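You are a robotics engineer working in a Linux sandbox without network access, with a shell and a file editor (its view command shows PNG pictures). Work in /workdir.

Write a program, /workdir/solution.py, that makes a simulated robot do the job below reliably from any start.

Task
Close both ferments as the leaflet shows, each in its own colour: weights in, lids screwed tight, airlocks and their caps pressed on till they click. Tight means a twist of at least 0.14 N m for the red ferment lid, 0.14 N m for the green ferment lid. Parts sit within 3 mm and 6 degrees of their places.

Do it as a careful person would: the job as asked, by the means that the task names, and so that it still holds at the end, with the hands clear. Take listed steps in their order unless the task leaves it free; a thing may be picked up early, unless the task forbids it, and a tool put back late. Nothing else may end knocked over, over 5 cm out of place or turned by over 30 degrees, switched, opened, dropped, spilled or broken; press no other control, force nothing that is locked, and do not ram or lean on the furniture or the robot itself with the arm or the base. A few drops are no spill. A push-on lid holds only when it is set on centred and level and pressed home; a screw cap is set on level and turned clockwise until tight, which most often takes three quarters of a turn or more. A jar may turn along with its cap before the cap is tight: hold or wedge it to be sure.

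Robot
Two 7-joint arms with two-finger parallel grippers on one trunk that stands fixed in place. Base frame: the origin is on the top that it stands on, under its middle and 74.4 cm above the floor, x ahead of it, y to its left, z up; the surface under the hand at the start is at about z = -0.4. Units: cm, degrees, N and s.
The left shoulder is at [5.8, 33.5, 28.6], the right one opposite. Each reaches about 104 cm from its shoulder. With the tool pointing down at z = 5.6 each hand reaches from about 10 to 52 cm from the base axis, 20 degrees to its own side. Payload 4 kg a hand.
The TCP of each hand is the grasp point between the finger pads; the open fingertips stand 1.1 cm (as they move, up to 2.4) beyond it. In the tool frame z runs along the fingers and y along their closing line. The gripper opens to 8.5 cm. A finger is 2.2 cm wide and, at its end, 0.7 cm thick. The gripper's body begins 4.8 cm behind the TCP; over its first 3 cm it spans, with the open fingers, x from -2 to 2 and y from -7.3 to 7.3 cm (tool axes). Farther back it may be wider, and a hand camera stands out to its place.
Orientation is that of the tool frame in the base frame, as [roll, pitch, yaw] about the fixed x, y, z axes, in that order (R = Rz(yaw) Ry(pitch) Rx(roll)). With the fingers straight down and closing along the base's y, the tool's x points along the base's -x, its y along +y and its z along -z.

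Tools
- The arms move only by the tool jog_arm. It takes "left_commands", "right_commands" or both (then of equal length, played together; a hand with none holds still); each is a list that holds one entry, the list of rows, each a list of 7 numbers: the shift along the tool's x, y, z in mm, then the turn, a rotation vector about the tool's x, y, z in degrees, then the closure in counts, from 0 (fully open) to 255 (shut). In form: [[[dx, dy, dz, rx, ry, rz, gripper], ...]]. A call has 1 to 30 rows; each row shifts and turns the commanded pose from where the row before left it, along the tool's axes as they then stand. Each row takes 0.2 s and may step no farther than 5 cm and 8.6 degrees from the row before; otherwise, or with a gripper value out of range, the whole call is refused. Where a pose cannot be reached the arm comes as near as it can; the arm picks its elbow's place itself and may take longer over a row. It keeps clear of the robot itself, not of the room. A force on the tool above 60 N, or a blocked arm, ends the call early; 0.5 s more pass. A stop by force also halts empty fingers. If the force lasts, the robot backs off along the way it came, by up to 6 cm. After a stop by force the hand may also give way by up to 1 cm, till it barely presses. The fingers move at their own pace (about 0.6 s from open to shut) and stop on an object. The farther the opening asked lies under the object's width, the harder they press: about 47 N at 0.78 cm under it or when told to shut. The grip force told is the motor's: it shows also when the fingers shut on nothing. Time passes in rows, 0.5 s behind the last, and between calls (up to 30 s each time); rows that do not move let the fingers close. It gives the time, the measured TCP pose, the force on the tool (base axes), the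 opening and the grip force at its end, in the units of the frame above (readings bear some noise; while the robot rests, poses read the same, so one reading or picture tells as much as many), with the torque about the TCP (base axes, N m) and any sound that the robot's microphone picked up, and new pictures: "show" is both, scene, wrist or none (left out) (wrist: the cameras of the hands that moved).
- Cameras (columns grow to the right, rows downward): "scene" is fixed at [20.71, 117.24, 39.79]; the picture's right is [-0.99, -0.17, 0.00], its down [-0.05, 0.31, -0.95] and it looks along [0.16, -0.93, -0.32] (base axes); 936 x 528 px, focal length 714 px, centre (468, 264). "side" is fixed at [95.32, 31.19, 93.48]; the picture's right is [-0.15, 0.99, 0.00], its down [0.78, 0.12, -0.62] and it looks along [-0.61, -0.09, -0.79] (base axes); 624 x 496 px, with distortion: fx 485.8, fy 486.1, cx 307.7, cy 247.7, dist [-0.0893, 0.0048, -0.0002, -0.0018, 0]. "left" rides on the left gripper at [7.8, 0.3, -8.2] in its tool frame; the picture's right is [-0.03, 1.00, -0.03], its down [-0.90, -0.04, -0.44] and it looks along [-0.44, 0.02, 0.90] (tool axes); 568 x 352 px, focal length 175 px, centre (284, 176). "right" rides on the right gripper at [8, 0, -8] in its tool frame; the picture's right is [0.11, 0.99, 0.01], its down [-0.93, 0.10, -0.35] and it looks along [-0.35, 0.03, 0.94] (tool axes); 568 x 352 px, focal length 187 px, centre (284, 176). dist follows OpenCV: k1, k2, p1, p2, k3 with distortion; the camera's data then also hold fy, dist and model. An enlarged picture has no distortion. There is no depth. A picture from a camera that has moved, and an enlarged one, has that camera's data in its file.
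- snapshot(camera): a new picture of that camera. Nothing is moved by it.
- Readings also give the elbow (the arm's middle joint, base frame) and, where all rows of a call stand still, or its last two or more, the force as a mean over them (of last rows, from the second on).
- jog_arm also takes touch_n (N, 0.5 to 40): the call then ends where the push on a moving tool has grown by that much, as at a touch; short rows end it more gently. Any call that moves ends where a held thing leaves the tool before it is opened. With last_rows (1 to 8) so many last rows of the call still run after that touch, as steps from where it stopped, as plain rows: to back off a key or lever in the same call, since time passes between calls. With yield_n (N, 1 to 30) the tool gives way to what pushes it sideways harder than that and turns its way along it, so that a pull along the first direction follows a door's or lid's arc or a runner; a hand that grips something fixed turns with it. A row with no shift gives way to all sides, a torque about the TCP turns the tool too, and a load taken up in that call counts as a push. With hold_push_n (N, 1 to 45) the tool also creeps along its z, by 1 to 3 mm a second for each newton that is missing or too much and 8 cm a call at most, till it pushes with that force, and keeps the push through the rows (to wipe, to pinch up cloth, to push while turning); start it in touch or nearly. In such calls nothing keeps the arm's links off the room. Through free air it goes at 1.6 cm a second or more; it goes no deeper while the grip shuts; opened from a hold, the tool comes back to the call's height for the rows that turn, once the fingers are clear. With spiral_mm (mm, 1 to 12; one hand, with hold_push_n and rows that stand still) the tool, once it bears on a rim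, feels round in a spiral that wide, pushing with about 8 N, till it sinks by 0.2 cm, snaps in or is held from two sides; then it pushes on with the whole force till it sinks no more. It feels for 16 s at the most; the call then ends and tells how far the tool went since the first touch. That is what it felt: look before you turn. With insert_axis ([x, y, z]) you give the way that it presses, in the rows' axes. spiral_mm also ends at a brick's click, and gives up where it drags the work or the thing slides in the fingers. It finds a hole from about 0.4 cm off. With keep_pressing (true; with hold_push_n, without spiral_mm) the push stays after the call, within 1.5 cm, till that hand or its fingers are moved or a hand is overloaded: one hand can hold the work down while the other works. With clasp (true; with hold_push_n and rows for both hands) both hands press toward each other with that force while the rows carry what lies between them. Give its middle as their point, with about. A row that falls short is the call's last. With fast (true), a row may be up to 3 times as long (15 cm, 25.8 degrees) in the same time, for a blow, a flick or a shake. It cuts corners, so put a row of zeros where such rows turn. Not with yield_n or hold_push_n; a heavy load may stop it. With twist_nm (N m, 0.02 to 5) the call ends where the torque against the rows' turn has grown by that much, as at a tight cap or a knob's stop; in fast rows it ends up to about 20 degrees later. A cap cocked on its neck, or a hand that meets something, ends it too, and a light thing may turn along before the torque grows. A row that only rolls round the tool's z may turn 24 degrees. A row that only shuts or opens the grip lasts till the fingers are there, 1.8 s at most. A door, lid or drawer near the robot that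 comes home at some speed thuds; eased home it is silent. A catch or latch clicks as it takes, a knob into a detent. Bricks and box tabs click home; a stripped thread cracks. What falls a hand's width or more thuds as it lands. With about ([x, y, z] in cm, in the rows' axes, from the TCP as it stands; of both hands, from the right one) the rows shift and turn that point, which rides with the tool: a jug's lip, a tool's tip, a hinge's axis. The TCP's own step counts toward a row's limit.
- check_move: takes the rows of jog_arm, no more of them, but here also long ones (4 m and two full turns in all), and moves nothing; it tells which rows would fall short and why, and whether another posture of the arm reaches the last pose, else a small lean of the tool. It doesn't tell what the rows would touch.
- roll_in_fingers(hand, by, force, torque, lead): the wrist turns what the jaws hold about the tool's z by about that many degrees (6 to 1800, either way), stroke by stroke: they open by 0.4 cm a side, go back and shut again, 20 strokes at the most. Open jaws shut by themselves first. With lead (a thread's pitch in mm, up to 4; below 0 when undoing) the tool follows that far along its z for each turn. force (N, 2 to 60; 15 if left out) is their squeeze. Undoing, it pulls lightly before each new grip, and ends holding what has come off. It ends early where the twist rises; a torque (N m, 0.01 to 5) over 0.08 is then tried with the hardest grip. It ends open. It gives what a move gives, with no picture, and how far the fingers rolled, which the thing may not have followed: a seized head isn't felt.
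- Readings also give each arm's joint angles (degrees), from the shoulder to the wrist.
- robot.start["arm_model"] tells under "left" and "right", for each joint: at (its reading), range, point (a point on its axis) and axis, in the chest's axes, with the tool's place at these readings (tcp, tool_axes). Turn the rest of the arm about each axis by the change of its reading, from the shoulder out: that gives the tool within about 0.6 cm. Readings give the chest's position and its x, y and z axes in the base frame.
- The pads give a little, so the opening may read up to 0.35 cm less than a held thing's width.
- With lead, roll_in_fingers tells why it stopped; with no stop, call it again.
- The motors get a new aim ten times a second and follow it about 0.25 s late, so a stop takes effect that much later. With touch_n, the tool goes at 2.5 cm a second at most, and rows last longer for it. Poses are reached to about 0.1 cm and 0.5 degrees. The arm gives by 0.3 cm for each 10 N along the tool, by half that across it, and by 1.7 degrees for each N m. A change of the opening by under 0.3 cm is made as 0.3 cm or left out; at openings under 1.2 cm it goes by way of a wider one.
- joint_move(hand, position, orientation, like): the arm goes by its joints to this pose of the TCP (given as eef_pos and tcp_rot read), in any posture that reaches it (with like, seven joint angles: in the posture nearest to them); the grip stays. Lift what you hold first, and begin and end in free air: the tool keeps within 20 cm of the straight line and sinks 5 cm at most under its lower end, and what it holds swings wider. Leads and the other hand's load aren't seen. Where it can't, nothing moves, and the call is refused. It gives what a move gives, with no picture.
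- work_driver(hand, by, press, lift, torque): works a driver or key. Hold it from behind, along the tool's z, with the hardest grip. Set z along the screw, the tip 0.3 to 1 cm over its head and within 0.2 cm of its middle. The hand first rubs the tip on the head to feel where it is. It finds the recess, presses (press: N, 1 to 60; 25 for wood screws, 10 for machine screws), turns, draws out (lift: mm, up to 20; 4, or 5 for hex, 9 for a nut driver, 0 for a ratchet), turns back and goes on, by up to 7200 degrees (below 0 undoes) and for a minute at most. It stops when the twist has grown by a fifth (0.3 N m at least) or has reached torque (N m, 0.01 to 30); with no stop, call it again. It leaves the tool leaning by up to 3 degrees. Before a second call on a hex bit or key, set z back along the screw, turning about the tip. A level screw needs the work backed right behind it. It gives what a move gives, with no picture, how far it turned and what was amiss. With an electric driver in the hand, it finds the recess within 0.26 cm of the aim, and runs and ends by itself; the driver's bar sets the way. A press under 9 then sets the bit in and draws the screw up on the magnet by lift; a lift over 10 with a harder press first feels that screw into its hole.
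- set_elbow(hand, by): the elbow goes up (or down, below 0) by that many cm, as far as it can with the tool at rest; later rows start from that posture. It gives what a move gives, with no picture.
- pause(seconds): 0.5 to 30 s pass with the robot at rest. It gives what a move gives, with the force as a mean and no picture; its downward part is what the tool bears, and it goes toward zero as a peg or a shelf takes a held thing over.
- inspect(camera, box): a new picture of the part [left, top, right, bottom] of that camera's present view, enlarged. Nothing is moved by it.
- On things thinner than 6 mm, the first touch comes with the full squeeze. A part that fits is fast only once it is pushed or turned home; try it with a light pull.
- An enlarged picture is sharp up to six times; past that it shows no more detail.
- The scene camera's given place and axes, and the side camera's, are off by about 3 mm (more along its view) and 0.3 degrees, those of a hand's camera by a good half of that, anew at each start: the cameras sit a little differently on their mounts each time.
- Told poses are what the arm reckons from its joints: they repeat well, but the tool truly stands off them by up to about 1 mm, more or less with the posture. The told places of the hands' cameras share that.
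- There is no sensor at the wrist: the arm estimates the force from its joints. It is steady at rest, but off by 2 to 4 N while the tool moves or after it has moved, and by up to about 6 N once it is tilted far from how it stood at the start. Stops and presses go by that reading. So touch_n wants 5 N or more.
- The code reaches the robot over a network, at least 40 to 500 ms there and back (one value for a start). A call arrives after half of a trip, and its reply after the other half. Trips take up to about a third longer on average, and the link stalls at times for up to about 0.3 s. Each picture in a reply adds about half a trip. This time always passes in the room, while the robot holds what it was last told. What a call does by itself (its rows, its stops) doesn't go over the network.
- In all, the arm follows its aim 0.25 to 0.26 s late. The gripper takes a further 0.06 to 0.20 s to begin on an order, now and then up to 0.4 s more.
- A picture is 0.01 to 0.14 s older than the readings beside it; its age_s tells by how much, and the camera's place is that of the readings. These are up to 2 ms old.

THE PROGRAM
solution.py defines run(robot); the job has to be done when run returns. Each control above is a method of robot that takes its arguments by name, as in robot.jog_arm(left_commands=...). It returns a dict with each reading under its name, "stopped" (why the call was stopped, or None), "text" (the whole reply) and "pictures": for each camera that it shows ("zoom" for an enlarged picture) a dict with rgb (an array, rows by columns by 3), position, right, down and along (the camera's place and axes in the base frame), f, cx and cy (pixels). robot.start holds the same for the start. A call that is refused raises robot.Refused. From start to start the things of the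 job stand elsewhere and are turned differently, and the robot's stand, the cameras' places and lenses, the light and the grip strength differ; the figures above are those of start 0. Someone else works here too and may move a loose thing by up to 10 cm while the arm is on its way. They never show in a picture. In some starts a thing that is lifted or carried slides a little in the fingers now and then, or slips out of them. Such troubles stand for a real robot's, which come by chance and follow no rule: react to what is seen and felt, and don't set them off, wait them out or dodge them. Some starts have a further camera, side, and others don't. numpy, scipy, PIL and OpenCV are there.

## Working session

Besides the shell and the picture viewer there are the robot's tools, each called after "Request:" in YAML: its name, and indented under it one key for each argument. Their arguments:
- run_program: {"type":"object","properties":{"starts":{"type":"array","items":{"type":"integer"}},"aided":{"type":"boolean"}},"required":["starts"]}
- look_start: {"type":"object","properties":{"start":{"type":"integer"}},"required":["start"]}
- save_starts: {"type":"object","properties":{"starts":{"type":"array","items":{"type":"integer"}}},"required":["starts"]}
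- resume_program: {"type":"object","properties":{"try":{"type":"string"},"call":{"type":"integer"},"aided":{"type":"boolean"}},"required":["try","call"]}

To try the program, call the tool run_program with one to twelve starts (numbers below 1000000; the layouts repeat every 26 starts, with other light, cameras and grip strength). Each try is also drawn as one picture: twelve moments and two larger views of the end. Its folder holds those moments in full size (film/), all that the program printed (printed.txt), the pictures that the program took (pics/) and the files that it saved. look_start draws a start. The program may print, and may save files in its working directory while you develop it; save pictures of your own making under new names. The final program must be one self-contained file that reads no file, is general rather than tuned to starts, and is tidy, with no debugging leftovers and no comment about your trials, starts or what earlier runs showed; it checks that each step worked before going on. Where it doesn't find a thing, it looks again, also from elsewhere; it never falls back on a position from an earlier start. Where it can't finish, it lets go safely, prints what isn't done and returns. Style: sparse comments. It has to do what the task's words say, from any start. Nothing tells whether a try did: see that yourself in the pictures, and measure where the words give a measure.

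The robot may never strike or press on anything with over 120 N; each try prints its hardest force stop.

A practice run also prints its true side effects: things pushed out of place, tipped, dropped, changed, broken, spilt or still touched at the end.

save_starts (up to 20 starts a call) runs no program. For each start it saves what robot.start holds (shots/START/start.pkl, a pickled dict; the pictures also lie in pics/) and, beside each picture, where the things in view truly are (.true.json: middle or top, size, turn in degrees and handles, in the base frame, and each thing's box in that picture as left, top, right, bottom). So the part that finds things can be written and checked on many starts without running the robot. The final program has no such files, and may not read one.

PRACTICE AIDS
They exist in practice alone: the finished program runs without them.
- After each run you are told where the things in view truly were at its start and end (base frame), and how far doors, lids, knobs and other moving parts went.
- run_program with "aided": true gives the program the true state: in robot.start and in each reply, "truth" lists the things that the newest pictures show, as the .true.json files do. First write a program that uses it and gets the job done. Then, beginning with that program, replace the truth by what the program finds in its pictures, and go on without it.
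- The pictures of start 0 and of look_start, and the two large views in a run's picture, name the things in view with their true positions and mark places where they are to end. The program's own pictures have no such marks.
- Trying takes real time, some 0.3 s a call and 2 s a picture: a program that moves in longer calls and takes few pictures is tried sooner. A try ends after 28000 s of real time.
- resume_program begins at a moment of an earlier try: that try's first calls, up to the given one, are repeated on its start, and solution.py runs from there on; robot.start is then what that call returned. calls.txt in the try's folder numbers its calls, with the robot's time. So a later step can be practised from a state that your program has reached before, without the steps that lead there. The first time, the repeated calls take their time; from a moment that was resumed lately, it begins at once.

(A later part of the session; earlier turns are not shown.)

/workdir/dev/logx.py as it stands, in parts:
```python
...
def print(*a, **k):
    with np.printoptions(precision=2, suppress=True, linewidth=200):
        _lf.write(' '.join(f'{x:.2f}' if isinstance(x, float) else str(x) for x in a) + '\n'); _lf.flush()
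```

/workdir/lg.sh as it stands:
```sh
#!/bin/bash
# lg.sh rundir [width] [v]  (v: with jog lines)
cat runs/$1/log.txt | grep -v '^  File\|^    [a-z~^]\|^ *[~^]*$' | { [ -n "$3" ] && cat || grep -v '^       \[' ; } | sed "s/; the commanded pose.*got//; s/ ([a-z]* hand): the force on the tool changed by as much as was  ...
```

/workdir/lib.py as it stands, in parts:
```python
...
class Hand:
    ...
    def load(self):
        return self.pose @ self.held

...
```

```bash
cd /workdir && cp tmp/solution_v6.py solution.py; awk '$2>490 && $2<680' runs/039_start205/calls.txt | awk '{printf "%s:%s:%s ", $1,$2,substr($4,1,3)}'; echo; ls runs/039_start205/pics | tr '\n' ' ' | tail -c 1500
```

```text
300:490.4:jog 301:491.7:jog 302:493.1:jog 303:494.6:jog 304:494.7:ins 305:496.1:jog 306:496.2:ins 307:507.3:jog 308:510.7:joi 309:512.5:jog 310:512.6:ins 311:514.7:jog 312:514.7:ins 313:522.7:jog 314:524.5:jog 315:525.2:jog 316:526.0:jog 317:526.0:ins 318:528.4:jog 319:529.6:jog 320:531.1:jog 321:531.2:ins 322:536.7:jog 323:539.1:jog 324:541.4:jog 325:543.5:jog 326:544.7:jog 327:545.7:jog 328:547.0:jog 329:558.8:jog 330:560.7:jog 331:564.8:jog 332:566.8:joi 333:570.1:jog 334:570.1:ins 335:571.5:jog 336:571.5:ins 337:578.4:jog 338:580.1:jog 339:580.9:jog 340:581.6:jog 341:581.7:ins 342:583.1:jog 343:584.4:jog 344:586.1:jog 345:589.5:jog 346:589.6:ins 347:592.1:jog 348:592.2:ins 349:594.7:jog 350:594.7:ins 351:596.4:jog 352:599.9:jog 353:601.2:jog 354:603.2:jog 355:604.6:jog 356:606.7:jog 357:607.4:jog 358:611.4:jog 359:612.2:jog 360:612.9:jog 361:613.7:jog 362:614.5:jog 363:615.2:jog 364:616.0:jog 365:616.8:jog 366:617.5:jog 367:618.3:jog 368:619.1:jog 369:619.9:jog 370:620.9:jog 371:623.0:jog 372:625.8:jog 373:629.1:joi 374:629.2:ins 375:631.3:jog 376:631.3:ins 377:632.8:jog 378:634.3:jog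 379:635.1:jog 380:636.0:jog 381:636.1:ins 382:637.5:jog 383:638.7:jog 384:640.2:jog 385:643.4:jog 386:643.4:ins 387:645.9:jog 388:646.0:ins 389:647.7:jog 390:647.7:ins 391:649.3:jog 392:650.1:jog 393:650.8:jog 394:654.0:jog 395:658.1:jog 396:659.7:jog 397:661.1:jog 398:661.8:jog 399:665.2:jog 400:667.1:jog 401:669.2:jog 402:670.9:jog 403:675.8:jog 404:677.2:jog 405:678.6:jog 406:679.4:jog 
n 265_zoom.png 268_zoom.json 268_zoom.png 270_zoom.json 270_zoom.png 272_zoom.json 272_zoom.png 278_zoom.json 278_zoom.png 283_zoom.json 283_zoom.png 285_zoom.json 285_zoom.png 287_zoom.json 287_zoom.png 301_zoom.json 301_zoom.png 303_zoom.json 303_zoom.png 312_zoom.json 312_zoom.png 314_zoom.json 314_zoom.png 319_zoom.json 319_zoom.png 326_zoom.json 326_zoom.png 328_zoom.json 328_zoom.png 330_zoom.json 330_zoom.png 342_zoom.json 342_zoom.png 344_zoom.json 344_zoom.png 349_zoom.json 349_zoom.png 351_zoom.json 351_zoom.png 356_zoom.json 356_zoom.png 360_zoom.json 360_zoom.png 375_zoom.json 375_zoom.png 377_zoom.json 377_zoom.png 382_zoom.json 382_zoom.png 387_zoom.json 387_zoom.png 389_zoom.json 389_zoom.png 391_zoom.json 391_zoom.png 416_zoom.json 416_zoom.png 418_zoom.json 418_zoom.png 424_zoom.json 424_zoom.png 429_zoom.json 429_zoom.png 431_zoom.json 431_zoom.png 433_zoom.json 433_zoom.png 480_zoom.json 480_zoom.png 482_zoom.json 482_zoom.png 487_zoom.json 487_zoom.png 493_zoom.json 493_zoom.png 495_zoom.json 495_zoom.png 497_zoom.json 497_zoom.png 507_zoom.json 507_zoom.png 509_zoom.json 509_zoom.png 514_zoom.json 514_zoom.png 519_zoom.json 519_zoom.png 522_zoom.json 522_zoom.png 524_zoom.json 524_zoom.png 536_zoom.json 536_zoom.png 538_zoom.json 538_zoom.png 540_zoom.json 540_zoom.png 542_zoom.json 542_zoom.png 547_zoom.json 547_zoom.png 552_zoom.json 552_zoom.png 554_zoom.json 554_zoom.png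 556_zoom.json 556_zoom.png 569_zoom.json 569_zoom.png 571_zoom.json 571_zoom.png 
```

```bash
cd /workdir && ./lg.sh 040_start205 260 v | awk '/== red lid/{p=1} /== green lid/{p=0} p'; echo; ./lg.sh 040_start203 200 | head -12;  ./lg.sh 040_start203 200 | awk '/== red airlock/{p=1} /== green airlock/{p=0} p'
```

```text
[254 398s] 495r == red lid
 [255 408s] l 16 [21.3 54.61 15.09] F [-0.7 -0.7 -1.9] Mz 0.09 w 8.53 0.10 j7 55 ['head pan, tilt: [41.8, 62.4]']
 [257 413s] l 6 [ 3.88 59.74 11.19] F [ 2.6 -0.7 -0.5] Mz 0.02 w 8.53 0.10 j7 44 ['head pan, tilt: [41.8, 62.4]']
 [259 416s] l 3 [ 9.84 65.88 10.38] F [ 1.5 0.2 -1.6] Mz -0.03 w 8.53 0.10 j7 34 ['head pan, tilt: [41.8, 62.4]']
 confirm [260 416s] True [0.86, 0.4] m 0.86 0.86 0.87 at [10.37 65.84 1.43] tilt 0.0 err [-0.03 -0.06 0.03] true tilt 0 
 [261 422s] l 1 [10.35 65.83 10.61] F [ 1.3 -0.8 -2.2] Mz -0.01 w 8.53 0.00 j7 34 ['head pan, tilt: [41.8, 62.4]']
 pick [261 422s] left cost 9.46 lean 0.00 tooltilt 0.00 open 8.30 STAGE [-70. 22. 16. 125. -10. 34. 34.]
 [262 424s] l 6 [10.35 65.8 4.53] F [ 0.8 -1.3 -0.2] Mz 0.07 w 8.53 0.00 j7 37 ['head pan, tilt: [41.8, 62.4]']
 [263 425s] l 1 [10.42 65.84 4.56] F [ 0.7 -1.3 -0.4] Mz 0.05 w 8.53 0.00 j7 37 ['head pan, tilt: [41.8, 62.4]']
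 [264 425s] l 1 [10.41 65.83 4.56] F [ 0.7 -1.3 -0.4] Mz 0.05 w 8.53 0.00 j7 37 ['head pan, tilt: [41.8, 62.4]']
 [266 427s] l 4 t8 [10.33 65.87 2.6 ] F [-0.6 -1.2 0. ] Mz 0.01 w 8.53 0.10 j7 38 ['head pan, tilt: [41.8, 62.4]']
 [267 428s] l 1 [10.33 65.88 2.63] F [-0.7 -1. 0.1] Mz -0.04 w 6.09 42.20 j7 38 ['head pan, tilt: [41.8, 62.4]']
 [268 430s] l 5 [10.33 65.88 7.59] F [ 0.7 0.6 -2.7] Mz 0.00 w 6.09 42.60 j7 35 ['head pan, tilt: [41.8, 62.4]']
 taken m 0.87
 load [269 430s] m 0.89 0.89 0.89 moved [0. 0. 0.01] 0.18 at [10.32 65.87 6.37] tilt 0.3 err [ 0.02 -0.03 -0.03] true tilt 0
 [270 435s] l 16 [43.22 32.17 19.35] F [ 0.8 -1.6 -2.1] Mz 0.05 w 6.01 43.30 j7 4 ['head pan, tilt: [41.8, 62.4]']
 [271 439s] l 15 [ 33.85 -14.99 7.63] F [ 0.7 -1.8 -1.8] Mz 0.00 w 5.96 43.00 j7 -16 ['head pan, tilt: [41.8, 62.4]']
 [273 445s] l 9 t8 [ 33.86 -15.03 3.2 ] F [ 0.6 -1.6 0.5] Mz 0.21 w 5.96 42.80 j7 0 ['head pan, tilt: [41.8, 62.4]'] short -9.84
 [274 446s] l 6 t6 [ 33.93 -15.1 2.27] F [-0.4 -1. 3.8] Mz 0.05 w 5.96 43.50 j7 0 ['head pan, tilt: [41.8, 62.4]'] short -10.77
 [275 448s] l 1 [ 33.92 -15.1 2.27] F [ 0.2 -2.3 0. ] Mz 0.07 w 8.36 0.10 j7 0 ['head pan, tilt: [41.8, 62.4]']
 [276 449s] l 4 [ 33.89 -15.09 6.78] F [ 1. -1.8 -1.6] Mz -0.13 w 8.36 0.00 j7 0 ['head pan, tilt: [41.8, 62.4]']
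 [277 460s] l 16 [47.85 32.08 27.94] F [ 0. -2.7 -0.4] Mz -0.18 w 8.36 0.00 j7 7 ['head pan, tilt: [41.8, 62.4]']
 [278 464s] l 14 [17.97 71.97 40. ] F [ 1.3 -1.7 -1.6] Mz -0.03 w 8.36 0.00 j7 14 ['head pan, tilt: [41.8, 62.4]']
 [280 471s] r 16 [ 37.69 -28.37 13.76] F [1.2 0. 0.6] Mz -0.16 w 8.48 0.10 j7 6 ['head pan, tilt: [41.8, 62.4]']
 [282 474s] r 2 [ 33.88 -23.57 11.5 ] F [-0.4 2.3 1.2] Mz 0.01 w 8.48 0.10 j7 22 ['head pan, tilt: [41.8, 62.4]']
 [284 476s] r 3 [ 33.85 -15.04 10.43] F [-0.3 0.8 1.4] Mz 0.09 w 8.48 0.00 j7 8 ['head pan, tilt: [41.8, 62.4]']
 confirm [285 476s] True [0.83, 0.42] m 0.83 0.78 0.83 at [ 33.91 -15.09 1.41] tilt 0.0 err [0.01 0.11 0.01] true tilt 0 
 [286 482s] r 1 [ 33.97 -15.14 10.56] F [-2.4 -1. -0.5] Mz 0.02 w 8.48 0.10 j7 8 ['head pan, tilt: [41.8, 62.4]']
 pick [286 482s] right cost 5.24 lean 0.00 tooltilt 0.00 open 8.30 [ 27. 22. -6. 124. 4. 34. 8.]
 [287 483s] r 5 [ 33.93 -15.12 4.58] F [-1. -0.1 1.6] Mz 0.27 w 8.48 0.00 j7 6 ['head pan, tilt: [41.8, 62.4]']
 [288 484s] r 1 [ 33.95 -15.09 4.59] F [-1.7 0.6 3.2] Mz 0.12 w 8.48 0.10 j7 7 ['head pan, tilt: [41.8, 62.4]']
 [289 485s] r 1 [ 33.84 -15.02 4.55] F [ 0.1 -1.3 1.9] Mz 0.09 w 8.48 0.20 j7 6 ['head pan, tilt: [41.8, 62.4]']
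 [291 486s] r 4 t8 [ 33.99 -15.17 2.54] F [ 1.4 0.9 -0.7] Mz 0.19 w 8.48 0.10 j7 6 ['head pan, tilt: [41.8, 62.4]']
 [292 487s] r 1 [ 34.01 -15.17 2.58] F [-0.6 -0.5 2.2] Mz 0.17 w 6.09 43.10 j7 6 ['head pan, tilt: [41.8, 62.4]']
 [293 489s] r 5 [ 33.92 -15.18 7.61] F [ 1.1 0.2 -1.1] Mz -0.10 w 6.09 42.70 j7 7 ['head pan, tilt: [41.8, 62.4]']
 taken m 0.81
 [294 492s] r 11 [24.13 16.07 24.15] F [-0.6 -1.3 -0.2] Mz 0.01 w 6.05 43.10 j7 -51 ['head pan, tilt: [41.8, 62.4]']
 [296 493s] r 2 [17.01 12.95 24.32] F [ 0.2 2.2 -0.2] Mz 0.14 w 6.05 42.90 j7 -59 ['head pan, tilt: [41.8, 62.4]']
 carrier [297 493s] m 0.28 0.51 moved [-0.08 0.05 0.01] at [16.9 23.09 6.36] tilt 0.0 err [-0.1 0.09 -0.04] true tilt 0
 [298 495s] r 4 [16.93 23.24 16.71] F [ 2.7 -0.6 0.1] Mz 0.09 w 6.05 42.50 j7 -61 ['head pan, tilt: [41.8, 62.4]']
 load [299 495s] m 0.84 0.84 0.83 moved [-0.02 0.01 -0.65] 0.58 at [16.91 23.23 16.19] tilt 0.6 err [ 0.01 0.03 -0.01] true tilt 0
 [300 497s] r 2 [16.94 22.98 14.37] F [0.1 0. 0.7] Mz 0.21 w 6.05 43.00 j7 -61 ['head pan, tilt: [41.8, 62.4]']
 [301 497s] r 1 [16.95 23.06 14.32] F [ 1.5 -0.5 1.3] Mz 0.10 w 6.05 43.10 j7 -61 ['head pan, tilt: [41.8, 62.4]']
 [302 498s] r 1 [16.85 23.14 14.35] F [ 2. 0.6 -0.6] Mz 0.01 w 6.05 42.40 j7 -61 ['head pan, tilt: [41.8, 62.4]']
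 [303 501s] r 13 t8 [16.98 23.19 12.9 ] F [1.5 0.3 2.6] Mz 0.16 w 6.05 42.00 j7 -61 ['head pan, tilt: [41.8, 62.4]', "stopped in row 13 TOUCH"] short 0.55
 [304 503s] r 4 t8 [16.93 23.17 12.9 ] F [ 3.8 -0.4 8.8] Mz 0.10 w 6.05 43.10 j7 -61 ['head pan, tilt: [41.8, 62.4]'] short 0.55
 [305 506s] r 12 {'hold_push_n': 13} [16.89 23.16 12.77] F [ 2. -2.4 12.3] Mz 0.11 w 6.05 43.30 j7 -143 ['head pan, tilt: [41.8, 62.4]'] short 0.42
 [306 507s] r 1 [16.89 23.14 12.76] F [1.4 0.9 0.8] Mz 0.04 w 7.43 0.10 j7 -143 ['head pan, tilt: [41.8, 62.4]']
 [307 509s] r 5 [16.75 23.07 16.92] F [ 2.6 -0.3 -1.5] Mz -0.06 w 7.43 0.10 j7 -144 ['head pan, tilt: [41.8, 62.4]']
 [308 510s] r 1 [16.75 23.07 16.88] F [ 2.7 -0.3 -1.3] Mz -0.06 w 7.43 0.10 j7 -144 ['head pan, tilt: [41.8, 62.4]']
 [309 511s] r 6 [16.85 23.16 16.93] F [-0.5 0.8 2.2] Mz 0.00 w 7.43 0.10 j7 -84 ['head pan, tilt: [41.8, 62.4]']
 [310 513s] r 3 [16.73 23.02 13.36] F [ 1.1 -0.7 0.4] Mz 0.21 w 7.43 0.00 j7 -86 ['head pan, tilt: [41.8, 62.4]']
 [311 513s] r 1 [16.99 23.11 13.36] F [0.6 0.2 0.5] Mz 0.14 w 7.43 0.00 j7 -85 ['head pan, tilt: [41.8, 62.4]']
 [312 514s] r 1 [16.84 23.1 13.35] F [-1.1 0.1 -1.1] Mz 0.15 w 7.43 0.00 j7 -85 ['head pan, tilt: [41.8, 62.4]']
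 [313 516s] r 1 [16.81 23.07 13.51] F [ 0.7 -0.6 3.5] Mz 0.00 w 6.01 41.60 j7 -85 ['head pan, tilt: [41.8, 62.4]']
 [314 518s] r 10 {'hold_push_n': 13} [16.95 23.3 13.41] F [ 0.7 -1. 11.1] Mz 0.08 w 5.96 42.10 j7 -150 ['head pan, tilt: [41.8, 62.4]'] short 0.43
 [315 520s] r 1 [16.96 23.32 13.4 ] F [ 1.7 -1.8 0.1] Mz 0.06 w 7.39 0.10 j7 -150 ['head pan, tilt: [41.8, 62.4]']
 [316 521s] r 4 [16.85 23.12 16.9 ] F [ 1.7 0.4 -0.6] Mz 0.07 w 7.39 0.00 j7 -149 ['head pan, tilt: [41.8, 62.4]']
 [317 522s] r 1 [16.87 23.13 16.86] F [ 1.6 0.4 -0.4] Mz 0.07 w 7.39 0.10 j7 -149 ['head pan, tilt: [41.8, 62.4]']
 [318 524s] r 5 [16.9 23.09 16.91] F [0.6 2.7 0.8] Mz 0.03 w 7.39 0.10 j7 -84 ['head pan, tilt: [41.8, 62.4]']
 [319 525s] r 3 [16.88 23.05 13.35] F [ 0.3 -0.7 2.4] Mz 0.32 w 7.39 0.00 j7 -86 ['head pan, tilt: [41.8, 62.4]']
 [320 526s] r 1 [16.9 23.2 13.48] F [ 1.7 -1. 1. ] Mz 0.14 w 7.39 0.00 j7 -86 ['head pan, tilt: [41.8, 62.4]']
 [321 526s] r 1 [16.85 23.05 13.36] F [0.5 0.1 2.5] Mz -0.03 w 7.39 0.10 j7 -86 ['head pan, tilt: [41.8, 62.4]']
 [322 528s] r 1 [16.87 23.03 13.4 ] F [-0.8 -0.9 3.5] Mz -0.08 w 6.09 42.70 j7 -86 ['head pan, tilt: [41.8, 62.4]']
 [323 530s] r 10 {'hold_push_n': 13} [16.88 23.23 13.33] F [ 0.4 4.2 13.4] Mz 0.00 w 6.09 42.10 j7 -153 ['head pan, tilt: [41.8, 62.4]'] short 0.35
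 [324 532s] r 1 [16.91 23.22 13.33] F [0.5 0.7 1.4] Mz -0.01 w 7.56 0.00 j7 -153 ['head pan, tilt: [41.8, 62.4]']
 [325 534s] r 4 [16.91 23.01 16.78] F [ 1.4 -0.2 -0.1] Mz -0.13 w 7.56 0.10 j7 -151 ['head pan, tilt: [41.8, 62.4]']
 [326 534s] r 1 [16.93 23.01 16.78] F [ 1.3 -0.1 -0.3] Mz -0.13 w 7.56 0.10 j7 -151 ['head pan, tilt: [41.8, 62.4]']
 [327 537s] r 8 [16.91 22.99 16.75] F [-0.4 1. 1. ] Mz 0.00 w 7.56 0.10 j7 -17 ['head pan, tilt: [41.8, 62.4]']
 [328 538s] r 3 [16.9 22.99 15.91] F [ 1.3 -0.5 3.1] Mz 0.12 w 7.56 0.10 j7 -17 ['right hand out of reach, approached as far as the arm can: row 2 (row 2: the arm would meet the other arm; short by 1.1 cm and 0.0 degrees)', 'head pan, tilt: [41.8, 62.4]']
 [329 539s] r 3 [16.9 22.99 15.93] F [ 1.3 -0.5 3.1] Mz 0.12 w 7.56 0.00 j7 -17 ['right hand out of reach, approached as far as the arm can: row 1 (row 1: the arm would meet the other arm; short by 0.9 cm and 0.0 degrees)', 'head pan, tilt: [41.8, 62.4]']
 [330 540s] r 3 [16.9 22.99 15.92] F [ 1.4 -0.5 3. ] Mz 0.12 w 7.56 0.00 j7 -17 ['right hand out of reach, approached as far as the arm can: row 1 (row 1: the arm would meet the other arm; short by 0.9 cm and 0.0 degrees)', 'head pan, tilt: [41.8, 62.4]']
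 [331 540s] r 1 [16.9 22.99 15.92] F [ 1.4 -0.7 3.1] Mz 0.12 w 7.56 0.10 j7 -17 ['head pan, tilt: [41.8, 62.4]']
 [332 541s] r 3 [16.9 22.99 15.92] F [ 1.4 -0.5 3.1] Mz 0.12 w 7.56 0.10 j7 -17 ['right hand out of reach, approached as far as the arm can: row 1 (row 1: the arm would meet the other arm; short by 0.9 cm and 0.0 degrees)', 'head pan, tilt: [41.8, 62.4]']
 [333 542s] r 3 [16.9 22.99 15.92] F [ 1.3 -0.4 3.1] Mz 0.12 w 7.56 0.00 j7 -17 ['right hand out of reach, approached as far as the arm can: row 1 (row 1: the arm would meet the other arm; short by 0.9 cm and 0.0 degrees)', 'head pan, tilt: [41.8, 62.4]']
 [334 543s] r 3 [16.9 22.99 15.92] F [ 1.3 -0.5 3.1] Mz 0.12 w 7.56 0.00 j7 -17 ['right hand out of reach, approached as far as the arm can: row 1 (row 1: the arm would meet the other arm; short by 0.9 cm and 0.0 degrees)', 'head pan, tilt: [41.8, 62.4]']
 [335 544s] r 1 [16.9 22.99 15.92] F [ 1.3 -0.2 3.1] Mz 0.12 w 7.56 0.00 j7 -17 ['head pan, tilt: [41.8, 62.4]']
 [336 545s] r 3 [16.9 22.99 15.92] F [ 1.4 -0.5 3.1] Mz 0.13 w 7.56 0.00 j7 -17 ['right hand out of reach, approached as far as the arm can: row 1 (row 1: the arm would meet the other arm; short by 0.9 cm and 0.0 degrees)', 'head pan, tilt: [41.8, 62.4]']
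 [337 545s] r 3 [16.9 22.99 15.92] F [ 1.4 -0.5 3.2] Mz 0.13 w 7.56 0.10 j7 -17 ['right hand out of reach, approached as far as the arm can: row 1 (row 1: the arm would meet the other arm; short by 0.9 cm and 0.0 degrees)', 'head pan, tilt: [41.8, 62.4]']
 [338 546s] r 3 [16.9 22.99 15.92] F [ 1.4 -0.6 3.2] Mz 0.13 w 7.56 0.00 j7 -17 ['right hand out of reach, approached as far as the arm can: row 1 (row 1: the arm would meet the other arm; short by 0.9 cm and 0.0 degrees)', 'head pan, tilt: [41.8, 62.4]']
Setback: the red lid does not come tight.
 [339 547s] r 1 [16.9 22.99 15.92] F [ 1.3 -0.5 3. ] Mz 0.12 w 8.23 0.10 j7 -17 ['head pan, tilt: [41.8, 62.4]']
 [340 548s] r 4 [16.85 23.03 20.95] F [-0.7 0.6 0.9] Mz -0.08 w 8.23 0.00 j7 -15 ['head pan, tilt: [41.8, 62.4]']

calib left [-0.05 0.04 -0.07] m 0.86
calib right [ 0.06 -0.01 -0.04] m 0.87
[86 86s] survey table -0.46 stand [ 25.83 -13.37 -0.46] 2
[86 86s] 152r == red jar
 confirm [92 122s] True [0.7, 0.38] m 0.70 0.69 0.69 at [28.12 17.39 6.41] tilt 0.0 err [0.02 0.09 0.01] true tilt 0 
 pick [93 125s] right cost 0.34 lean 0.00 tooltilt 0.00 open 8.20 [ 54. 40. -22. 75. 15. 67. -47.]
 taken m 0.66
 carrier [105 140s] m 0.77 0.77 moved [-0.15 -0.02 0. ] 
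 load [107 141s] m 0.36 0.51 0.51 moved [ 0.04 -0.06 0.06] 0.28 at [27.05 -7.88 11.02] tilt 0.1 err [0.05 0.02 0.02] true tilt 0
 seated [118 154s] True m 0.74 [-0.03 0.03 -0.01]
 DONE [118 154s] true foot on carrier [0.01 0.01 0.21] tilt 0 yaw 101.00 None
[118 154s] 220r == green jar
[370 534s] 695r == red airlock
 confirm [375 552s] True [0.61, 0.39] m 0.37 0.61 0.57 at [18.42 22.42 0.99] tilt 89.1 err [ 0.02 0.12 -0.01] true tilt 90 
 pick [376 563s] right cost 4.22 lean 90.00 tooltilt 15.03 open 5.40 [ 70. 37. -4. 98. -12. 34. -46.]
 taken m 0.67
 carrier [388 578s] m 0.72 0.72 moved [-0.07 0. -0.02] at [26.74 -7.87 12.13] tilt 0.0 err [ 0.04 0.03 -0.07] true tilt 0
 load [390 580s] m 0.63 0.64 0.64 moved [ 0.02 0.02 -0.02] 0.28 at [26.88 -7.89 19.96] tilt 0.3 err [-0.02 0.01 -0.04] true tilt 1
 DONE [410 612s] true foot on carrier [0. 0. 0.75] tilt 0 yaw -107.00 137.00
 seek ('at [ 41.69 -37.65 1.7 ] tilt 102.2 err [ 0.09 0.05 -0.2 ] true tilt 103', 0.66) [([41.6, -37.7, 1.9], 103)]
 HUNT [418 625s] green airlock at [ 41.69 -37.65 1.7 ] tilt 102.2 err [ 0.09 0.05 -0.2 ] true tilt 103
```

```bash
cd /workdir && python3 - <<'E'
import json,glob,numpy as np
for f in sorted(glob.glob('runs/039_start203/pics/*.json')):
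    d=json.load(open(f)); n=int(f.split('/')[-1][:3])
    if 330<n<480:
        p=np.array(d['position']); a=np.array(d['along']); r=np.array(d['right']); dn=np.array(d['down'])
        print(f.split('/')[-1],p.round(1),a.round(2),d['f'],d['cx'],d['cy'])
E
```

```text
334_zoom.json [ 35.8 -50.2  10.1] [-0.62  0.3  -0.72] 785.1 301.2 64.4
338_zoom.json [ 35.  -49.8  13. ] [-0.62  0.31 -0.73] 707.5 295.6 11.6
346_zoom.json [ 31.8 -58.1  20.2] [-0.37  0.16 -0.92] 600.5 440.0 440.3
349_zoom.json [ 40.4 -58.4  19.1] [-0.37  0.17 -0.91] 785.1 301.2 171.7
354_zoom.json [ 40.4 -58.2  13.2] [-0.37  0.16 -0.92] 619.0 295.8 67.7
360_zoom.json [23.9 -6.3 27.9] [-0.22 -0.34 -0.92] 622.1 51.0 164.1
362_zoom.json [ 35.9 -18.3  27.8] [-0.21 -0.34 -0.91] 613.1 563.9 234.7
364_zoom.json [ 29.6 -12.2  25.4] [-0.21 -0.34 -0.92] 535.5 292.8 35.5
424_zoom.json [ 8.6 12.6 39.7] [-0.    0.48 -0.88] 473.8 404.4 327.3
427_zoom.json [28.3 32.3 39.8] [-0.34  0.33 -0.88] 374.1 99.9 397.8
429_zoom.json [21.9 18.8 39.6] [-0.33  0.34 -0.88] 422.0 267.5 363.0
433_zoom.json [28.2 32.3 39.8] [-0.34  0.33 -0.88] 375.1 98.2 396.0
436_zoom.json [ 8.5 12.3 39.6] [-0.01  0.48 -0.88] 473.8 407.5 327.3
438_zoom.json [21.8 18.7 39.8] [-0.34  0.34 -0.88] 425.2 268.8 365.8
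442_zoom.json [28.2 32.4 39.8] [-0.33  0.33 -0.88] 375.1 98.2 393.6
446_zoom.json [ 8.3 12.5 39.9] [ 0.    0.47 -0.88] 478.1 405.5 324.0
448_zoom.json [21.9 18.8 39.8] [-0.34  0.34 -0.88] 423.2 270.2 367.6
452_zoom.json [28.3 32.3 39.8] [-0.34  0.33 -0.88] 375.1 100.7 396.0
455_zoom.json [ 8.4 12.4 39.7] [-0.    0.48 -0.88] 473.9 402.9 327.3
457_zoom.json [22.  18.8 39.8] [-0.34  0.33 -0.88] 425.2 271.5 365.8
462_zoom.json [28.4 32.3 39.8] [-0.34  0.33 -0.88] 372.6 98.3 395.7
465_zoom.json [ 8.2 12.5 39.9] [ 0.01  0.47 -0.88] 478.1 405.5 324.0
467_zoom.json [21.9 18.9 39.7] [-0.34  0.33 -0.88] 423.2 270.2 364.9
471_zoom.json [28.3 32.2 39.8] [-0.34  0.33 -0.88] 374.1 99.9 397.8
475_zoom.json [ 8.6 12.6 39.9] [-0.01  0.47 -0.88] 478.1 405.5 324.0
477_zoom.json [22.  18.6 39.7] [-0.34  0.34 -0.88] 425.2 271.5 365.8
```

```bash
cd /workdir && python3 mont.py tmp/a.png 3 500 runs/039_start203/pics/42{4,7,9}_zoom.png; ls runs/039_start203/pics | head -100 | grep png | tr '\n' ' '; cat src/20_view.py src/25_fit.py
```

```text
000_left.png 000_right.png 000_scene.png 000_side.png 017_zoom.png 018_zoom.png 019_zoom.png 020_zoom.png 021_zoom.png 022_zoom.png 024_left.png 026_left.png 029_left.png 031_zoom.png 032_zoom.png 033_zoom.png 034_zoom.png 036_left.png 039_left.png 041_left.png 045_zoom.png 046_zoom.png 047_zoom.png 048_zoom.png 050_left.png 052_left.png 054_left.png 062_zoom.png 063_zoom.png 064_zoom.png 065_zoom.png 066_zoom.png 067_zoom.png 070_right.png 072_right.png 074_right.png 077_zoom.png 078_zoom.png 079_zoom.png 080_zoom.png 082_right.png 084_right.png 086_right.png 090_zoom.png 091_zoom.png 092_zoom.png 093_zoom.png 095_right.png 098_right.png 100_right.png # ---------------------------------------------------------------- pictures

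def blur(image, sigma):
    return cv2.GaussianBlur(np.asarray(image, np.float32), (0, 0), sigma)


def sample(image, pixels):
    """Interpolate the image at (column, row) pairs; zero outside it."""
    flat = np.asarray(pixels, np.float32).reshape(-1, 2)
    rows = np.zeros((len(flat) // 1024 + 1, 1024, 2), np.float32)
    rows.reshape(-1, 2)[:len(flat)] = flat
    values = cv2.remap(image, rows, None, cv2.INTER_LINEAR)
    return values.reshape(-1, *image.shape[2:])[:len(flat)].reshape(pixels.shape[:-1] + image.shape[2:])


def camera_of(picture):
    axes = np.transpose([picture['right'], picture['down'], picture['along']])
    return Pose(np.array(picture['position']), Rotation.from_matrix(axes).as_matrix())


class View:
    """A picture with its camera."""

    def __init__(self, picture, correction=ORIGIN):
        self.rgb = np.asarray(picture['rgb'])
        self.camera = camera_of(picture) @ correction
        self.eye, self.axes = self.camera.p, self.camera.rot.T
        self.f = picture['f']
        self.centre = np.array([picture['cx'], picture['cy']]) - 0.5
        self.clear = np.pad(np.ones(np.array(self.rgb.shape[:2]) - 6, np.uint8), 3)
        self._tints = {}

    def project(self, points):
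        local = (points - self.eye) @ self.axes.T
        return self.f * local[..., :2] / np.maximum(local[..., 2:], 0.5) + self.centre

    def scale(self, point):
        """Pixels to the cm at that point."""
        return self.f / np.maximum((point - self.eye) @ self.axes[2], 0.5)

    def shows(self, points):
        return sample(self.clear, self.project(points)) > 0

    def hide(self, cloud):
        hull = cv2.convexHull(self.project(cloud).astype(np.int32))
        cv2.fillConvexPoly(self.clear, hull, 0)
        cv2.polylines(self.clear, [hull], True, 0, int(4 + self.f / 60))

    def trace(self, shape, pose):
        """The shape's outline: its points, their pixels, normals and visible lengths in cm."""
        points, steps, facing = shape.outline(pose, self.eye)
        pixels = self.project(points)
        along = (self.project(points + 0.01 * steps) - pixels) * 100
        return points, pixels, unit(along[..., ::-1] * [1, -1]), facing * norm(along) / self.scale(points)

    def tensor(self):
        smooth = blur(self.rgb, 0.8)
        gx, gy = (cv2.Sobel(smooth, -1, i, 1 - i, scale=1 / 8) for i in (1, 0))
        xx, yy = dot(gx, gx), dot(gy, gy)
        return np.dstack([xx - yy, 2 * dot(gx, gy), xx + yy])

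    def grain(self):
        return float(np.median(self.tensor[::4, ::4, 2]))

    def edges(self, pixels, spread):
        """At these pixels, the edge direction as (cos, sin) of the doubled angle, fading where there is no edge,
        and the mask."""
        spread, flat, size = max(spread, 0.7), pixels.reshape(-1, 2), self.clear.shape[::-1]
        low = np.clip([axis.min() - 3 * spread for axis in flat.T], 0, np.subtract(size, 2)).astype(np.int16)
        high = np.clip([axis.max() + 3 * spread for axis in flat.T], low + 2, size).astype(np.int16)
        window = np.s_[low[1]:high[1], low[0]:high[0]]
        tensor = blur(self.tensor[window], spread)
        tensor /= tensor[..., 2:] + 2 * self.grain + 8 / spread
        tensor[..., 2] = 1
        return sample(tensor * self.clear[window][..., None], pixels - low)

    def hues(self):
        """For each pixel, how much redder than wood it is, and how blue."""
        r, g, b = cv2.split(np.log(blur(self.rgb, 1.5) + 10))
        blue = b - (r + g) / 2
        return r - g + 0.35 * blue - 0.05, blue

    def tint(self, colour):
        """How much each pixel looks red, green or pale."""
        if colour not in self._tints:
            hue, blue = self.hues()
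            if colour == 'red':
                likeness = ramp(hue, 0.1, 0.35)
            elif colour == 'green':
                likeness = ramp(-hue, 0.17, 0.35) * ramp(-blue, 0, 0.12)
            else:
                wood = np.median(blue[::4, ::4][hue[::4, ::4] > -0.1])
                # Pale parts let some of what lies under them shine through.
                blue += 0.25 * (blue - cv2.blur(blue, [int(10 * self.f / max(self.eye[2], 10))] * 2))
                likeness = ramp(blue, min(wood + 0.03, -0.2), -0.05) * ramp(np.abs(hue + 0.1), 0.3, 0.2)
            self._tints[colour] = np.float32(likeness)
        return self._tints[colour]


def stitch(tiles):
    """Join overlapping enlargements of one view, evening out their exposure."""
    centres = np.array([[tile['cx'], tile['cy']] for tile in tiles])
    centre = centres.max(0)
    rows, columns = tiles[0]['rgb'].shape[:2]
    size = tuple((np.ptp(centres, axis=0) + [columns, rows]).astype(int))
    feather = np.float32(np.outer(np.bartlett(rows) + 1e-3, np.bartlett(columns) + 1e-3))
    total, weight = np.zeros((*size[::-1], 3), np.float32), np.zeros(size[::-1], np.float32)
    for tile, shift in zip(tiles, centre - centres):
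        move = np.c_[np.eye(2), shift]
        rgb = cv2.warpAffine(np.float32(tile['rgb']), move, size, flags=cv2.INTER_CUBIC,
                             borderMode=cv2.BORDER_REPLICATE)
        share = cv2.warpAffine(feather, move, size)
        both = (share > 0) & (weight > 0)
        if both.any():
            rgb *= (total[both] / weight[both, None]).mean(0) / np.maximum(rgb[both].mean(0), 1)
        total += rgb * share[..., None]
        weight += share
    rgb = np.maximum(total, 0) / np.maximum(weight, 1e-9)[..., None]
    return dict(tiles[-1], rgb=np.float16(rgb), cx=centre[0], cy=centre[1])
# ---------------------------------------------------------------- fitting outlines

FREE = (0.5, 0.5, 0.5, 10, 10, 10)
LEVEL = (1, 1, 1, 0.01, 0.01, 5)
SIDEWAYS = (1, 1, 0.02, 0.01, 0.01, 5)
GRIPPED = (0.04, 0.02, 0.04, 0.3, 0.7, 0.3)
SLID = (0.08, 0.02, 0.12, 0.3, 1.5, 0.3)
RESTING = (0.1, 0.1, 0.02, 0.1, 0.1, 0.1)
FIXED = (0.02, 0.02, 0.02, 0.1, 0.1, 0.1)


@dataclass
class Fit:
    pose: Pose
    match: float

    def __lt__(self, other):
        return self.match < other.match


def doubled(normals):
    return np.stack([normals[..., 0] ** 2 - normals[..., 1] ** 2, 2 * normals[..., 0] * normals[..., 1]], -1)


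def nearest_edges(view, pixels, normals, spread):
    """For each outline pixel, how far along its normal an edge lies, and how sure that is."""
    step = max(0.6, spread / 5)
    offsets = step * np.arange(-int(3 * spread / step) - 1, int(3 * spread / step) + 2)
    line = pixels[:, None] + offsets[:, None] * normals[:, None]
    aside = normals[:, None, ::-1] * [1, -1]
    tensor = sum(sample(view.tensor, line + k * aside) for k in (-1.5, 0, 1.5)) / 3
    across = dot(tensor[..., :2], doubled(normals)[:, None])
    strength = np.sqrt(np.maximum(2.5 * across - 1.5 * tensor[..., 2], 0))
    before, here, after = strength[:, :-2], strength[:, 1:-1], strength[:, 2:]
    peak = (here > before) & (here >= after)
    offsets = offsets[1:-1] + peak * 0.5 * step * (before - after) / np.minimum(before - 2 * here + after, -1e-6)
    near = peak * np.exp(-0.5 * (offsets / spread) ** 2)
    sure = (near * here ** 2 / (here ** 2 + 1.5 * view.grain + 4)).max(1)
    share = (near * here) ** 2
    return (share * offsets).sum(1) / (share.sum(1) + 1e-9), sure


def refine(shape, pose, views, loose=FREE, pivot=None, start=0.25):
    """Move the pose till its outline lies on the edges in all views.

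    loose tells how far it is expected to shift along and turn about the pivot's axes.
    Each picture may slide a little as well, since no camera's aim is known exactly.
    """
    pivot = pivot or pose
    stiffness = np.concatenate([1 / np.square(loose)] + [[(400 / view.f) ** 2] * 2 for view in views])
    state, moved = np.zeros(len(stiffness)), pose
    for spread in [*np.geomspace(start, 0.04, 9), 0.04, 0.04]:
        normal, gradient, found, length = np.diag(stiffness), -stiffness * state, 0, 0
        for i, view in enumerate(views):
            points, pixels, normals, lengths = view.trace(shape, moved)
            lengths = lengths * view.shows(points)
            if lengths.sum() < 1:
                continue
            points, pixels, normals, lengths = (item[lengths > 0] for item in (points, pixels, normals, lengths))
            scale, slide = np.median(view.scale(points)), slice(6 + 2 * i, 8 + 2 * i)
            offsets, sure = nearest_edges(view, pixels + state[slide], normals, max(spread * scale, 1.0))
            pull = dot(view.project(points + 0.01 * np.eye(3)[:, None]) - pixels, normals).T * 100
            rows = np.zeros((len(points), len(state)))
            rows[:, :3] = pull @ pivot.rot
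            rows[:, 3:6] = np.radians(np.cross(points - pivot.p, pull) @ pivot.rot)
            rows[:, slide] = normals
            weighted = rows.T * lengths * sure / (0.5 + (0.03 * scale) ** 2)
            normal, gradient = normal + weighted @ rows, gradient + weighted @ offsets
            found, length = found + lengths @ sure, length + lengths.sum()
        state = state + np.linalg.solve(normal, gradient)
        change = Pose(state[:3], Rotation.from_rotvec(state[3:6], degrees=True).as_matrix())
        moved = pivot @ change @ pivot.inverse() @ pose
    return Fit(moved, found / (length + 1))


def rank(shape, poses, shifts, views, spread, colour=None):
    """Score every pose at every shift by edge directions and colour, shaped (poses, shifts)."""
    count = len(poses.p)
    found, length, tinted, seen = np.zeros((4, count, len(shifts)))
    batches = np.array_split(np.arange(count), 1 + count * (len(shifts) + 10) // 5000)
    for view in views:
        middle = shape.outline(poses[::1 + count // 50], view.eye)[0].mean((0, 1))
        slides = np.float32(view.project(middle + shifts) - view.project(middle))[:, None]
        for batch in batches:
            _, pixels, normals, lengths = view.trace(shape, poses[batch])
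            edges = view.edges(np.float32(pixels)[:, None] + slides, spread * view.scale(middle))
            wanted = np.float32(np.dstack([doubled(normals) * lengths[..., None], 0 * lengths]))
            found[batch] += (edges.reshape(*edges.shape[:2], -1) @ wanted.reshape(len(batch), -1, 1))[..., 0]
            length[batch] += (edges[..., 2] @ np.float32(lengths)[..., None])[..., 0]
            if colour:
                inside = np.float32(view.project(poses[batch].place(shape.inside)))[:, None] + slides
                clear = sample(view.clear, inside)
                tinted[batch] += (sample(view.tint(colour), inside) * clear).sum(-1)
                seen[batch] += clear.sum(-1)
    return found / (0.5 * length + 0.5 * length.max() + 1) + 0.5 * tinted / (seen + 1)


def peaks(score, size, count):
    """Indices of the highest local maxima."""
    tops = np.argwhere((score == ndimage.maximum_filter(score, size)) & (score > 0))
    return [tuple(top) for top in tops[np.argsort(-score[tuple(tops.T)])[:count]]]


def distinct_best(scores, axes, count, degrees):
    """Indices of the best scores whose axes lie at least so far apart."""
    for _ in range(count):
        i = scores.argmax()
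        yield i
        scores = scores - 10 * (angle(axes, axes[i]) < degrees)


def blobs(shape, colour, views, area, floor, doubt):
    """Places within the area (x and y ranges) where all views show a patch of this colour."""
    radius = min(shape.core[0], 2.4)
    heights = np.arange(min(shape.radius, shape.height / 2), min(shape.core[2], 6) + THICK + 0.6)
    axes = [np.arange(*area[0], 0.4), np.arange(*area[1], 0.4), floor + heights]
    cells = grid(*axes).reshape(*map(len, axes), 3)
    total, seen = 0, 0
    for view in views:
        pixels = view.project(cells)
        clear = sample(view.clear, pixels)
        total, seen = total + clear * np.log(sample(view.tint(colour), pixels) + 0.15), seen + clear
    agreed = (np.exp(total / np.maximum(seen, 1)) - 0.15) * (seen >= min(2, len(views)))
    patch = ndimage.gaussian_filter(agreed, (1.3 * radius, 1.3 * radius, 0))
    around = [np.roll(patch, at, (0, 1)) for at in np.rint(circle(shape.radius + 2.2)[:, :2] / 0.4).astype(int)]
    score = patch - np.quantile(around, 0.7, axis=0)
    tops = {top: score[top] * (1 - 2 * doubt(cells[top])) for top in peaks(score, (9, 9, 15), 40)}
    return [cells[top] for top in sorted(tops, key=tops.get)[-(9 if colour == 'pale' else 5):] if tops[top] > 0.05]


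def track(shape, pose, views, distance=0.6, degrees=8.0, starts=1):
    """The best fit within this distance and lean of the pose."""
    middle = Pose(pose.at(shape.height / 2), pose.rot)
    leans = np.linspace(-degrees, degrees, 1 + 2 * int(np.ceil(degrees * max(shape.height, 4) / 48)))
    turns = Rotation.from_rotvec(grid(leans, leans, [0]), degrees=True).as_matrix()
    poses = middle @ Pose(np.zeros((len(turns), 3)), turns) @ middle.inverse() @ pose
    steps = np.linspace(-distance, distance, 7)
    shifts = grid(steps, steps, steps[1:-1])
    score = rank(shape, poses, shifts, views, distance / 6)
    fits = [refine(shape, poses[i].shifted(shifts[score[i].argmax()]), views, FREE, middle, distance / 4)
            for i in distinct_best(score.max(1), poses.axis, starts, 0.5 * degrees)]
    return max(fits)


def polish(shape, pose, views):
    """The best fit near a rough one, whose lean may be far off if the part is flat."""
    return track(shape, pose, views, 0.7, 33 if shape.height < 3 else 10, starts=6)


def realign(shape, pose, views, loose):
    """The best fit of something that stands as before, but may have been nudged."""
    rough = track(shape, pose, views, 0.6, 0).pose.at(shape.height / 2) - pose.at(shape.height / 2)
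    fits = [refine(shape, pose.shifted(shift), views, loose, start=0.12)
            for shift in (0, rough * loose[:3], *circle(0.3, 0, 4))]
    return max(fits, key=lambda fit: fit.match - 0.1 * norm(fit.pose.p - pose.p))


def fit_held(shape, tool, held, view):
    """The best fit of a part in the fingers, which leave it free only to slide and to pitch."""
    slides = grid(np.linspace(-0.9, 0.9, 19), np.linspace(-21, 21, 15), np.linspace(-1.6, 2.72, 28))
    doubts = np.abs(slides) @ [0.1, 0.004, 0.03]
    poses = tool @ Pose(slides * [1, 0, 1], turn(Y, slides[:, 1])) @ held
    score = rank(shape, poses, np.zeros((1, 3)), [view], 0.06)[:, 0] - doubts
    unmoved = refine(shape, tool @ held, [view], GRIPPED, tool, 0.12)
    results = [(unmoved.match + 0.03, unmoved)]
    straight = np.flatnonzero(norm(slides[:, :2]) < 0.01)
    for i in [*np.argsort(-score)[:6], *straight[np.argsort(-score[straight])[:2]]]:
        fit = refine(shape, poses[i], [view], SLID, tool, 0.08)
        results.append((fit.match - doubts[i], fit))
    return max(results, key=lambda result: result[0])[1]


AXES = np.vstack([direction(tilt, np.linspace(0, 360, 1 + int(29 * np.sin(np.radians(tilt))), endpoint=False))
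                  for tilt in (0, 18, 34, 50, 63, 76, 90, 104, 118, 134, 156, 180)])


def nearest_views(views, point):
    return sorted((view for view in views if view.shows(point)), key=lambda view: norm(view.eye - point))[:4]


def search(shape, colour, views, area, floor, doubt):
    """Scored fits of a part that rests in any attitude on the floor, or a board higher, within the area."""
    axes, steps = np.tile(AXES, (2, 1)), np.linspace(-1, 1, 9) * (0.8 + 0.1 * shape.height)
    shifts, guesses = grid(steps, steps, [0]), []
    for spot in blobs(shape, colour, views, area, floor, doubt):
        near = nearest_views(views, spot)
        feet = spot - np.mean(shape.core[1:]) * axes
        feet[:, 2] = floor + shape.underside(axes) + np.repeat([0, THICK], len(AXES))
        poses = Pose(feet, frame(axes, [0.3, 0.4, 0.5]))
        score = rank(shape, poses, shifts, near, 0.5 * steps[5], colour)
        best = score.max(1) + 0.04 * (axes[:, 2] > 0.99) - 0.05 * (axes[:, 2] < -0.4)
        guesses += [(best[i] - doubt(spot), poses[i].shifted(shifts[score[i].argmax()]), near)
                    for i in distinct_best(best, axes, 3, 20)]
    for _, pose, near in sorted(guesses, key=lambda guess: -guess[0])[:8]:
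        fit = track(shape, pose, near)
        if shape.ends_alike and fit.pose.axis[2] < 0:
            fit.pose = flipped(shape, fit.pose)
        tint = tint_of(shape, fit.pose, colour, near)
        shown = sum(view.shows(fit.pose.place(shape.cloud)).mean() for view in near)
        if tint > 0.25:
            yield fit.match + 0.2 * min(tint, 0.8) - 0.4 * ramp(shown, 1.8, 0.8), fit


def tint_of(shape, pose, colour, views):
    points = pose.place(shape.inside)
    values = [sample(view.tint(colour), view.project(points))[view.shows(points)] for view in views]
    return np.concatenate([[0], *values]).mean()


def flipped(shape, pose):
    return pose @ Pose(shape.flip * UP, DOWN)


def openness(shape, pose, views):
    """How much the foot end of a cup looks like its open one: dark within, and with the right edges."""
    darkness = []
    for view in views:
        grey = view.rgb.mean(2, np.float32)
        rim = np.max([sample(grey, view.project(pose.place(circle(r))))
                      for r in np.linspace(shape.bore, shape.radius - 0.04, 4)], axis=0)
        inside = sample(grey, view.project(pose.place(circle(0.75 * shape.bore))))
        darkness.append(np.median(np.log((rim + 10) / (inside + 10))))
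    this_way, other_way = (refine(shape, way, views).match for way in (pose, flipped(shape, pose)))
    return np.mean(darkness) + 3 * (this_way - other_way)


def camera_correction(tool, views):
    """How a hand camera sits off its told place, judged by where it sees the open pads."""
    camera, steps = views[0].camera, np.linspace(-0.56, 0.56, 17)
    shifts = grid(steps, steps, steps) @ camera.rot.T
    best = shifts[rank(PADS, tool.shifted(shifts), np.zeros((1, 3)), views, 0.03).argmax()]
    fit = refine(PADS, tool.shifted(best), views, (0.5, 0.5, 0.5, 0.01, 0.01, 0.3), camera, 0.05)
    return camera.inverse() @ tool @ fit.pose.inverse() @ camera, fit.match


def find_slabs(slab, views, area, heights, count):
    """Fits of a slab that lies flat within the area at one of these heights, the best first."""
    cell, half = 0.4, 40
    points, steps, _ = slab.outline(ORIGIN, np.array([1, 1, 1e3]))
    flat = steps / np.sqrt(norm(steps))[:, None]
    levels, yaws = np.unique(points[steps[:, 2] == 0, 2].round(1)), np.arange(0, 180, 4)
    xs, ys = np.arange(*area[0], cell), np.arange(*area[1], cell)
    score = np.zeros((len(heights), len(yaws), len(xs), len(ys)), np.float32)
    for (i, height), level in itertools.product(enumerate(heights), levels):
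        cells = grid(xs, ys, [height + level]).reshape(len(xs), len(ys), 3)
        total, seen = 0, 0.7
        for view in views:
            pixels = view.project(cells)
            edges = view.edges(pixels, 0.2 * view.f / (view.eye[2] - height))
            ways = unit(view.project(cells + 0.1 * direction(90, [0, 45])[:, None, None]) - pixels)
            total, seen = total - dot(edges[..., :2], doubled(ways)), seen + edges[..., 2]
        chosen = points[:, 2].round(1) == level
        for j, rot in enumerate(turn(UP, yaws)):
            kernel = np.zeros((2 * half + 1, 2 * half + 1, 2), np.float32)
            at = np.rint(points[chosen] @ rot.T / cell).astype(int) + half
            np.add.at(kernel, (at[:, 0], at[:, 1]), doubled(flat[chosen] @ rot.T))
            score[i, j] += sum(cv2.filter2D(np.float32(total[k] / seen), -1, kernel[..., k]) for k in (0, 1))
    fits = []
    for x, y in peaks(score.max((0, 1)), 11, count):
        i, j = np.unravel_index(score[..., x, y].argmax(), score.shape[:2])
        poses = [Pose(np.array([xs[x], ys[y], heights[i]]), turn(UP, yaws[j] + more)) for more in (0, 180)]
        fits.append(max(refine(slab, pose, views, LEVEL, start=0.4) for pose in poses))
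    return sorted(fits, reverse=True)


def surface_points(views, table):
    """Points on textured surfaces, by stereo between pictures taken a few cm apart."""
    main = views[0]
    logs = [np.log(blur(view.rgb, 0.7) + 20) for view in views]
    texture, *others = (image - blur(image, 3) for image in logs)
    power = blur(dot(texture, texture), 1.8)
    pixels = grid(*map(np.arange, power.shape))[:, ::-1].reshape(*power.shape, 2)
    rays = np.dstack([(pixels - main.centre) / main.f, np.ones_like(power)]) @ main.axes
    corners = ([120, 120, 240, 240], [200, 360, 360, 200])
    nearness, step = np.linspace(1 / 150, 1 / (main.eye[2] - table - 29), 110, retstep=True)
    score = np.zeros((len(nearness), *power.shape), np.float32)
    for layer, near in zip(score, nearness):
        level = main.eye - rays[corners] / rays[corners][:, 2:] / near
        for view, other in zip(views[1:], others):
            move = cv2.getPerspectiveTransform(np.float32(view.project(level)), np.float32(pixels[corners]))
            moved = cv2.warpPerspective(other, move, power.shape[::-1])
            layer += blur(dot(texture, moved), 1.8) / (power + blur(dot(moved, moved), 1.8) + 0.0006)
    best = np.array([rows.argmax(0) for rows in score.swapaxes(0, 1)]).clip(1, len(nearness) - 2)
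    before, here, after = (np.take_along_axis(score, best[None] + i, 0)[0] for i in (-1, 0, 1))
    for i, layer in enumerate(score):
        layer[np.abs(best - i) < 5] = -1
    sure = np.int16(best * ((here > 0.75) & (here > score.max(0) + 0.12) & (rays[..., 2] < -0.2)) * main.clear)
    cv2.filterSpeckles(sure, 0, 25, 1)
    near = nearness[best] + 0.5 * step * (before - after) / np.minimum(before - 2 * here + after, -1e-6)
    chosen = (sure > 0) & (dot(texture, texture) > power)
    return main.eye - rays[chosen] / rays[chosen][:, 2:] / near[chosen][:, None]
```

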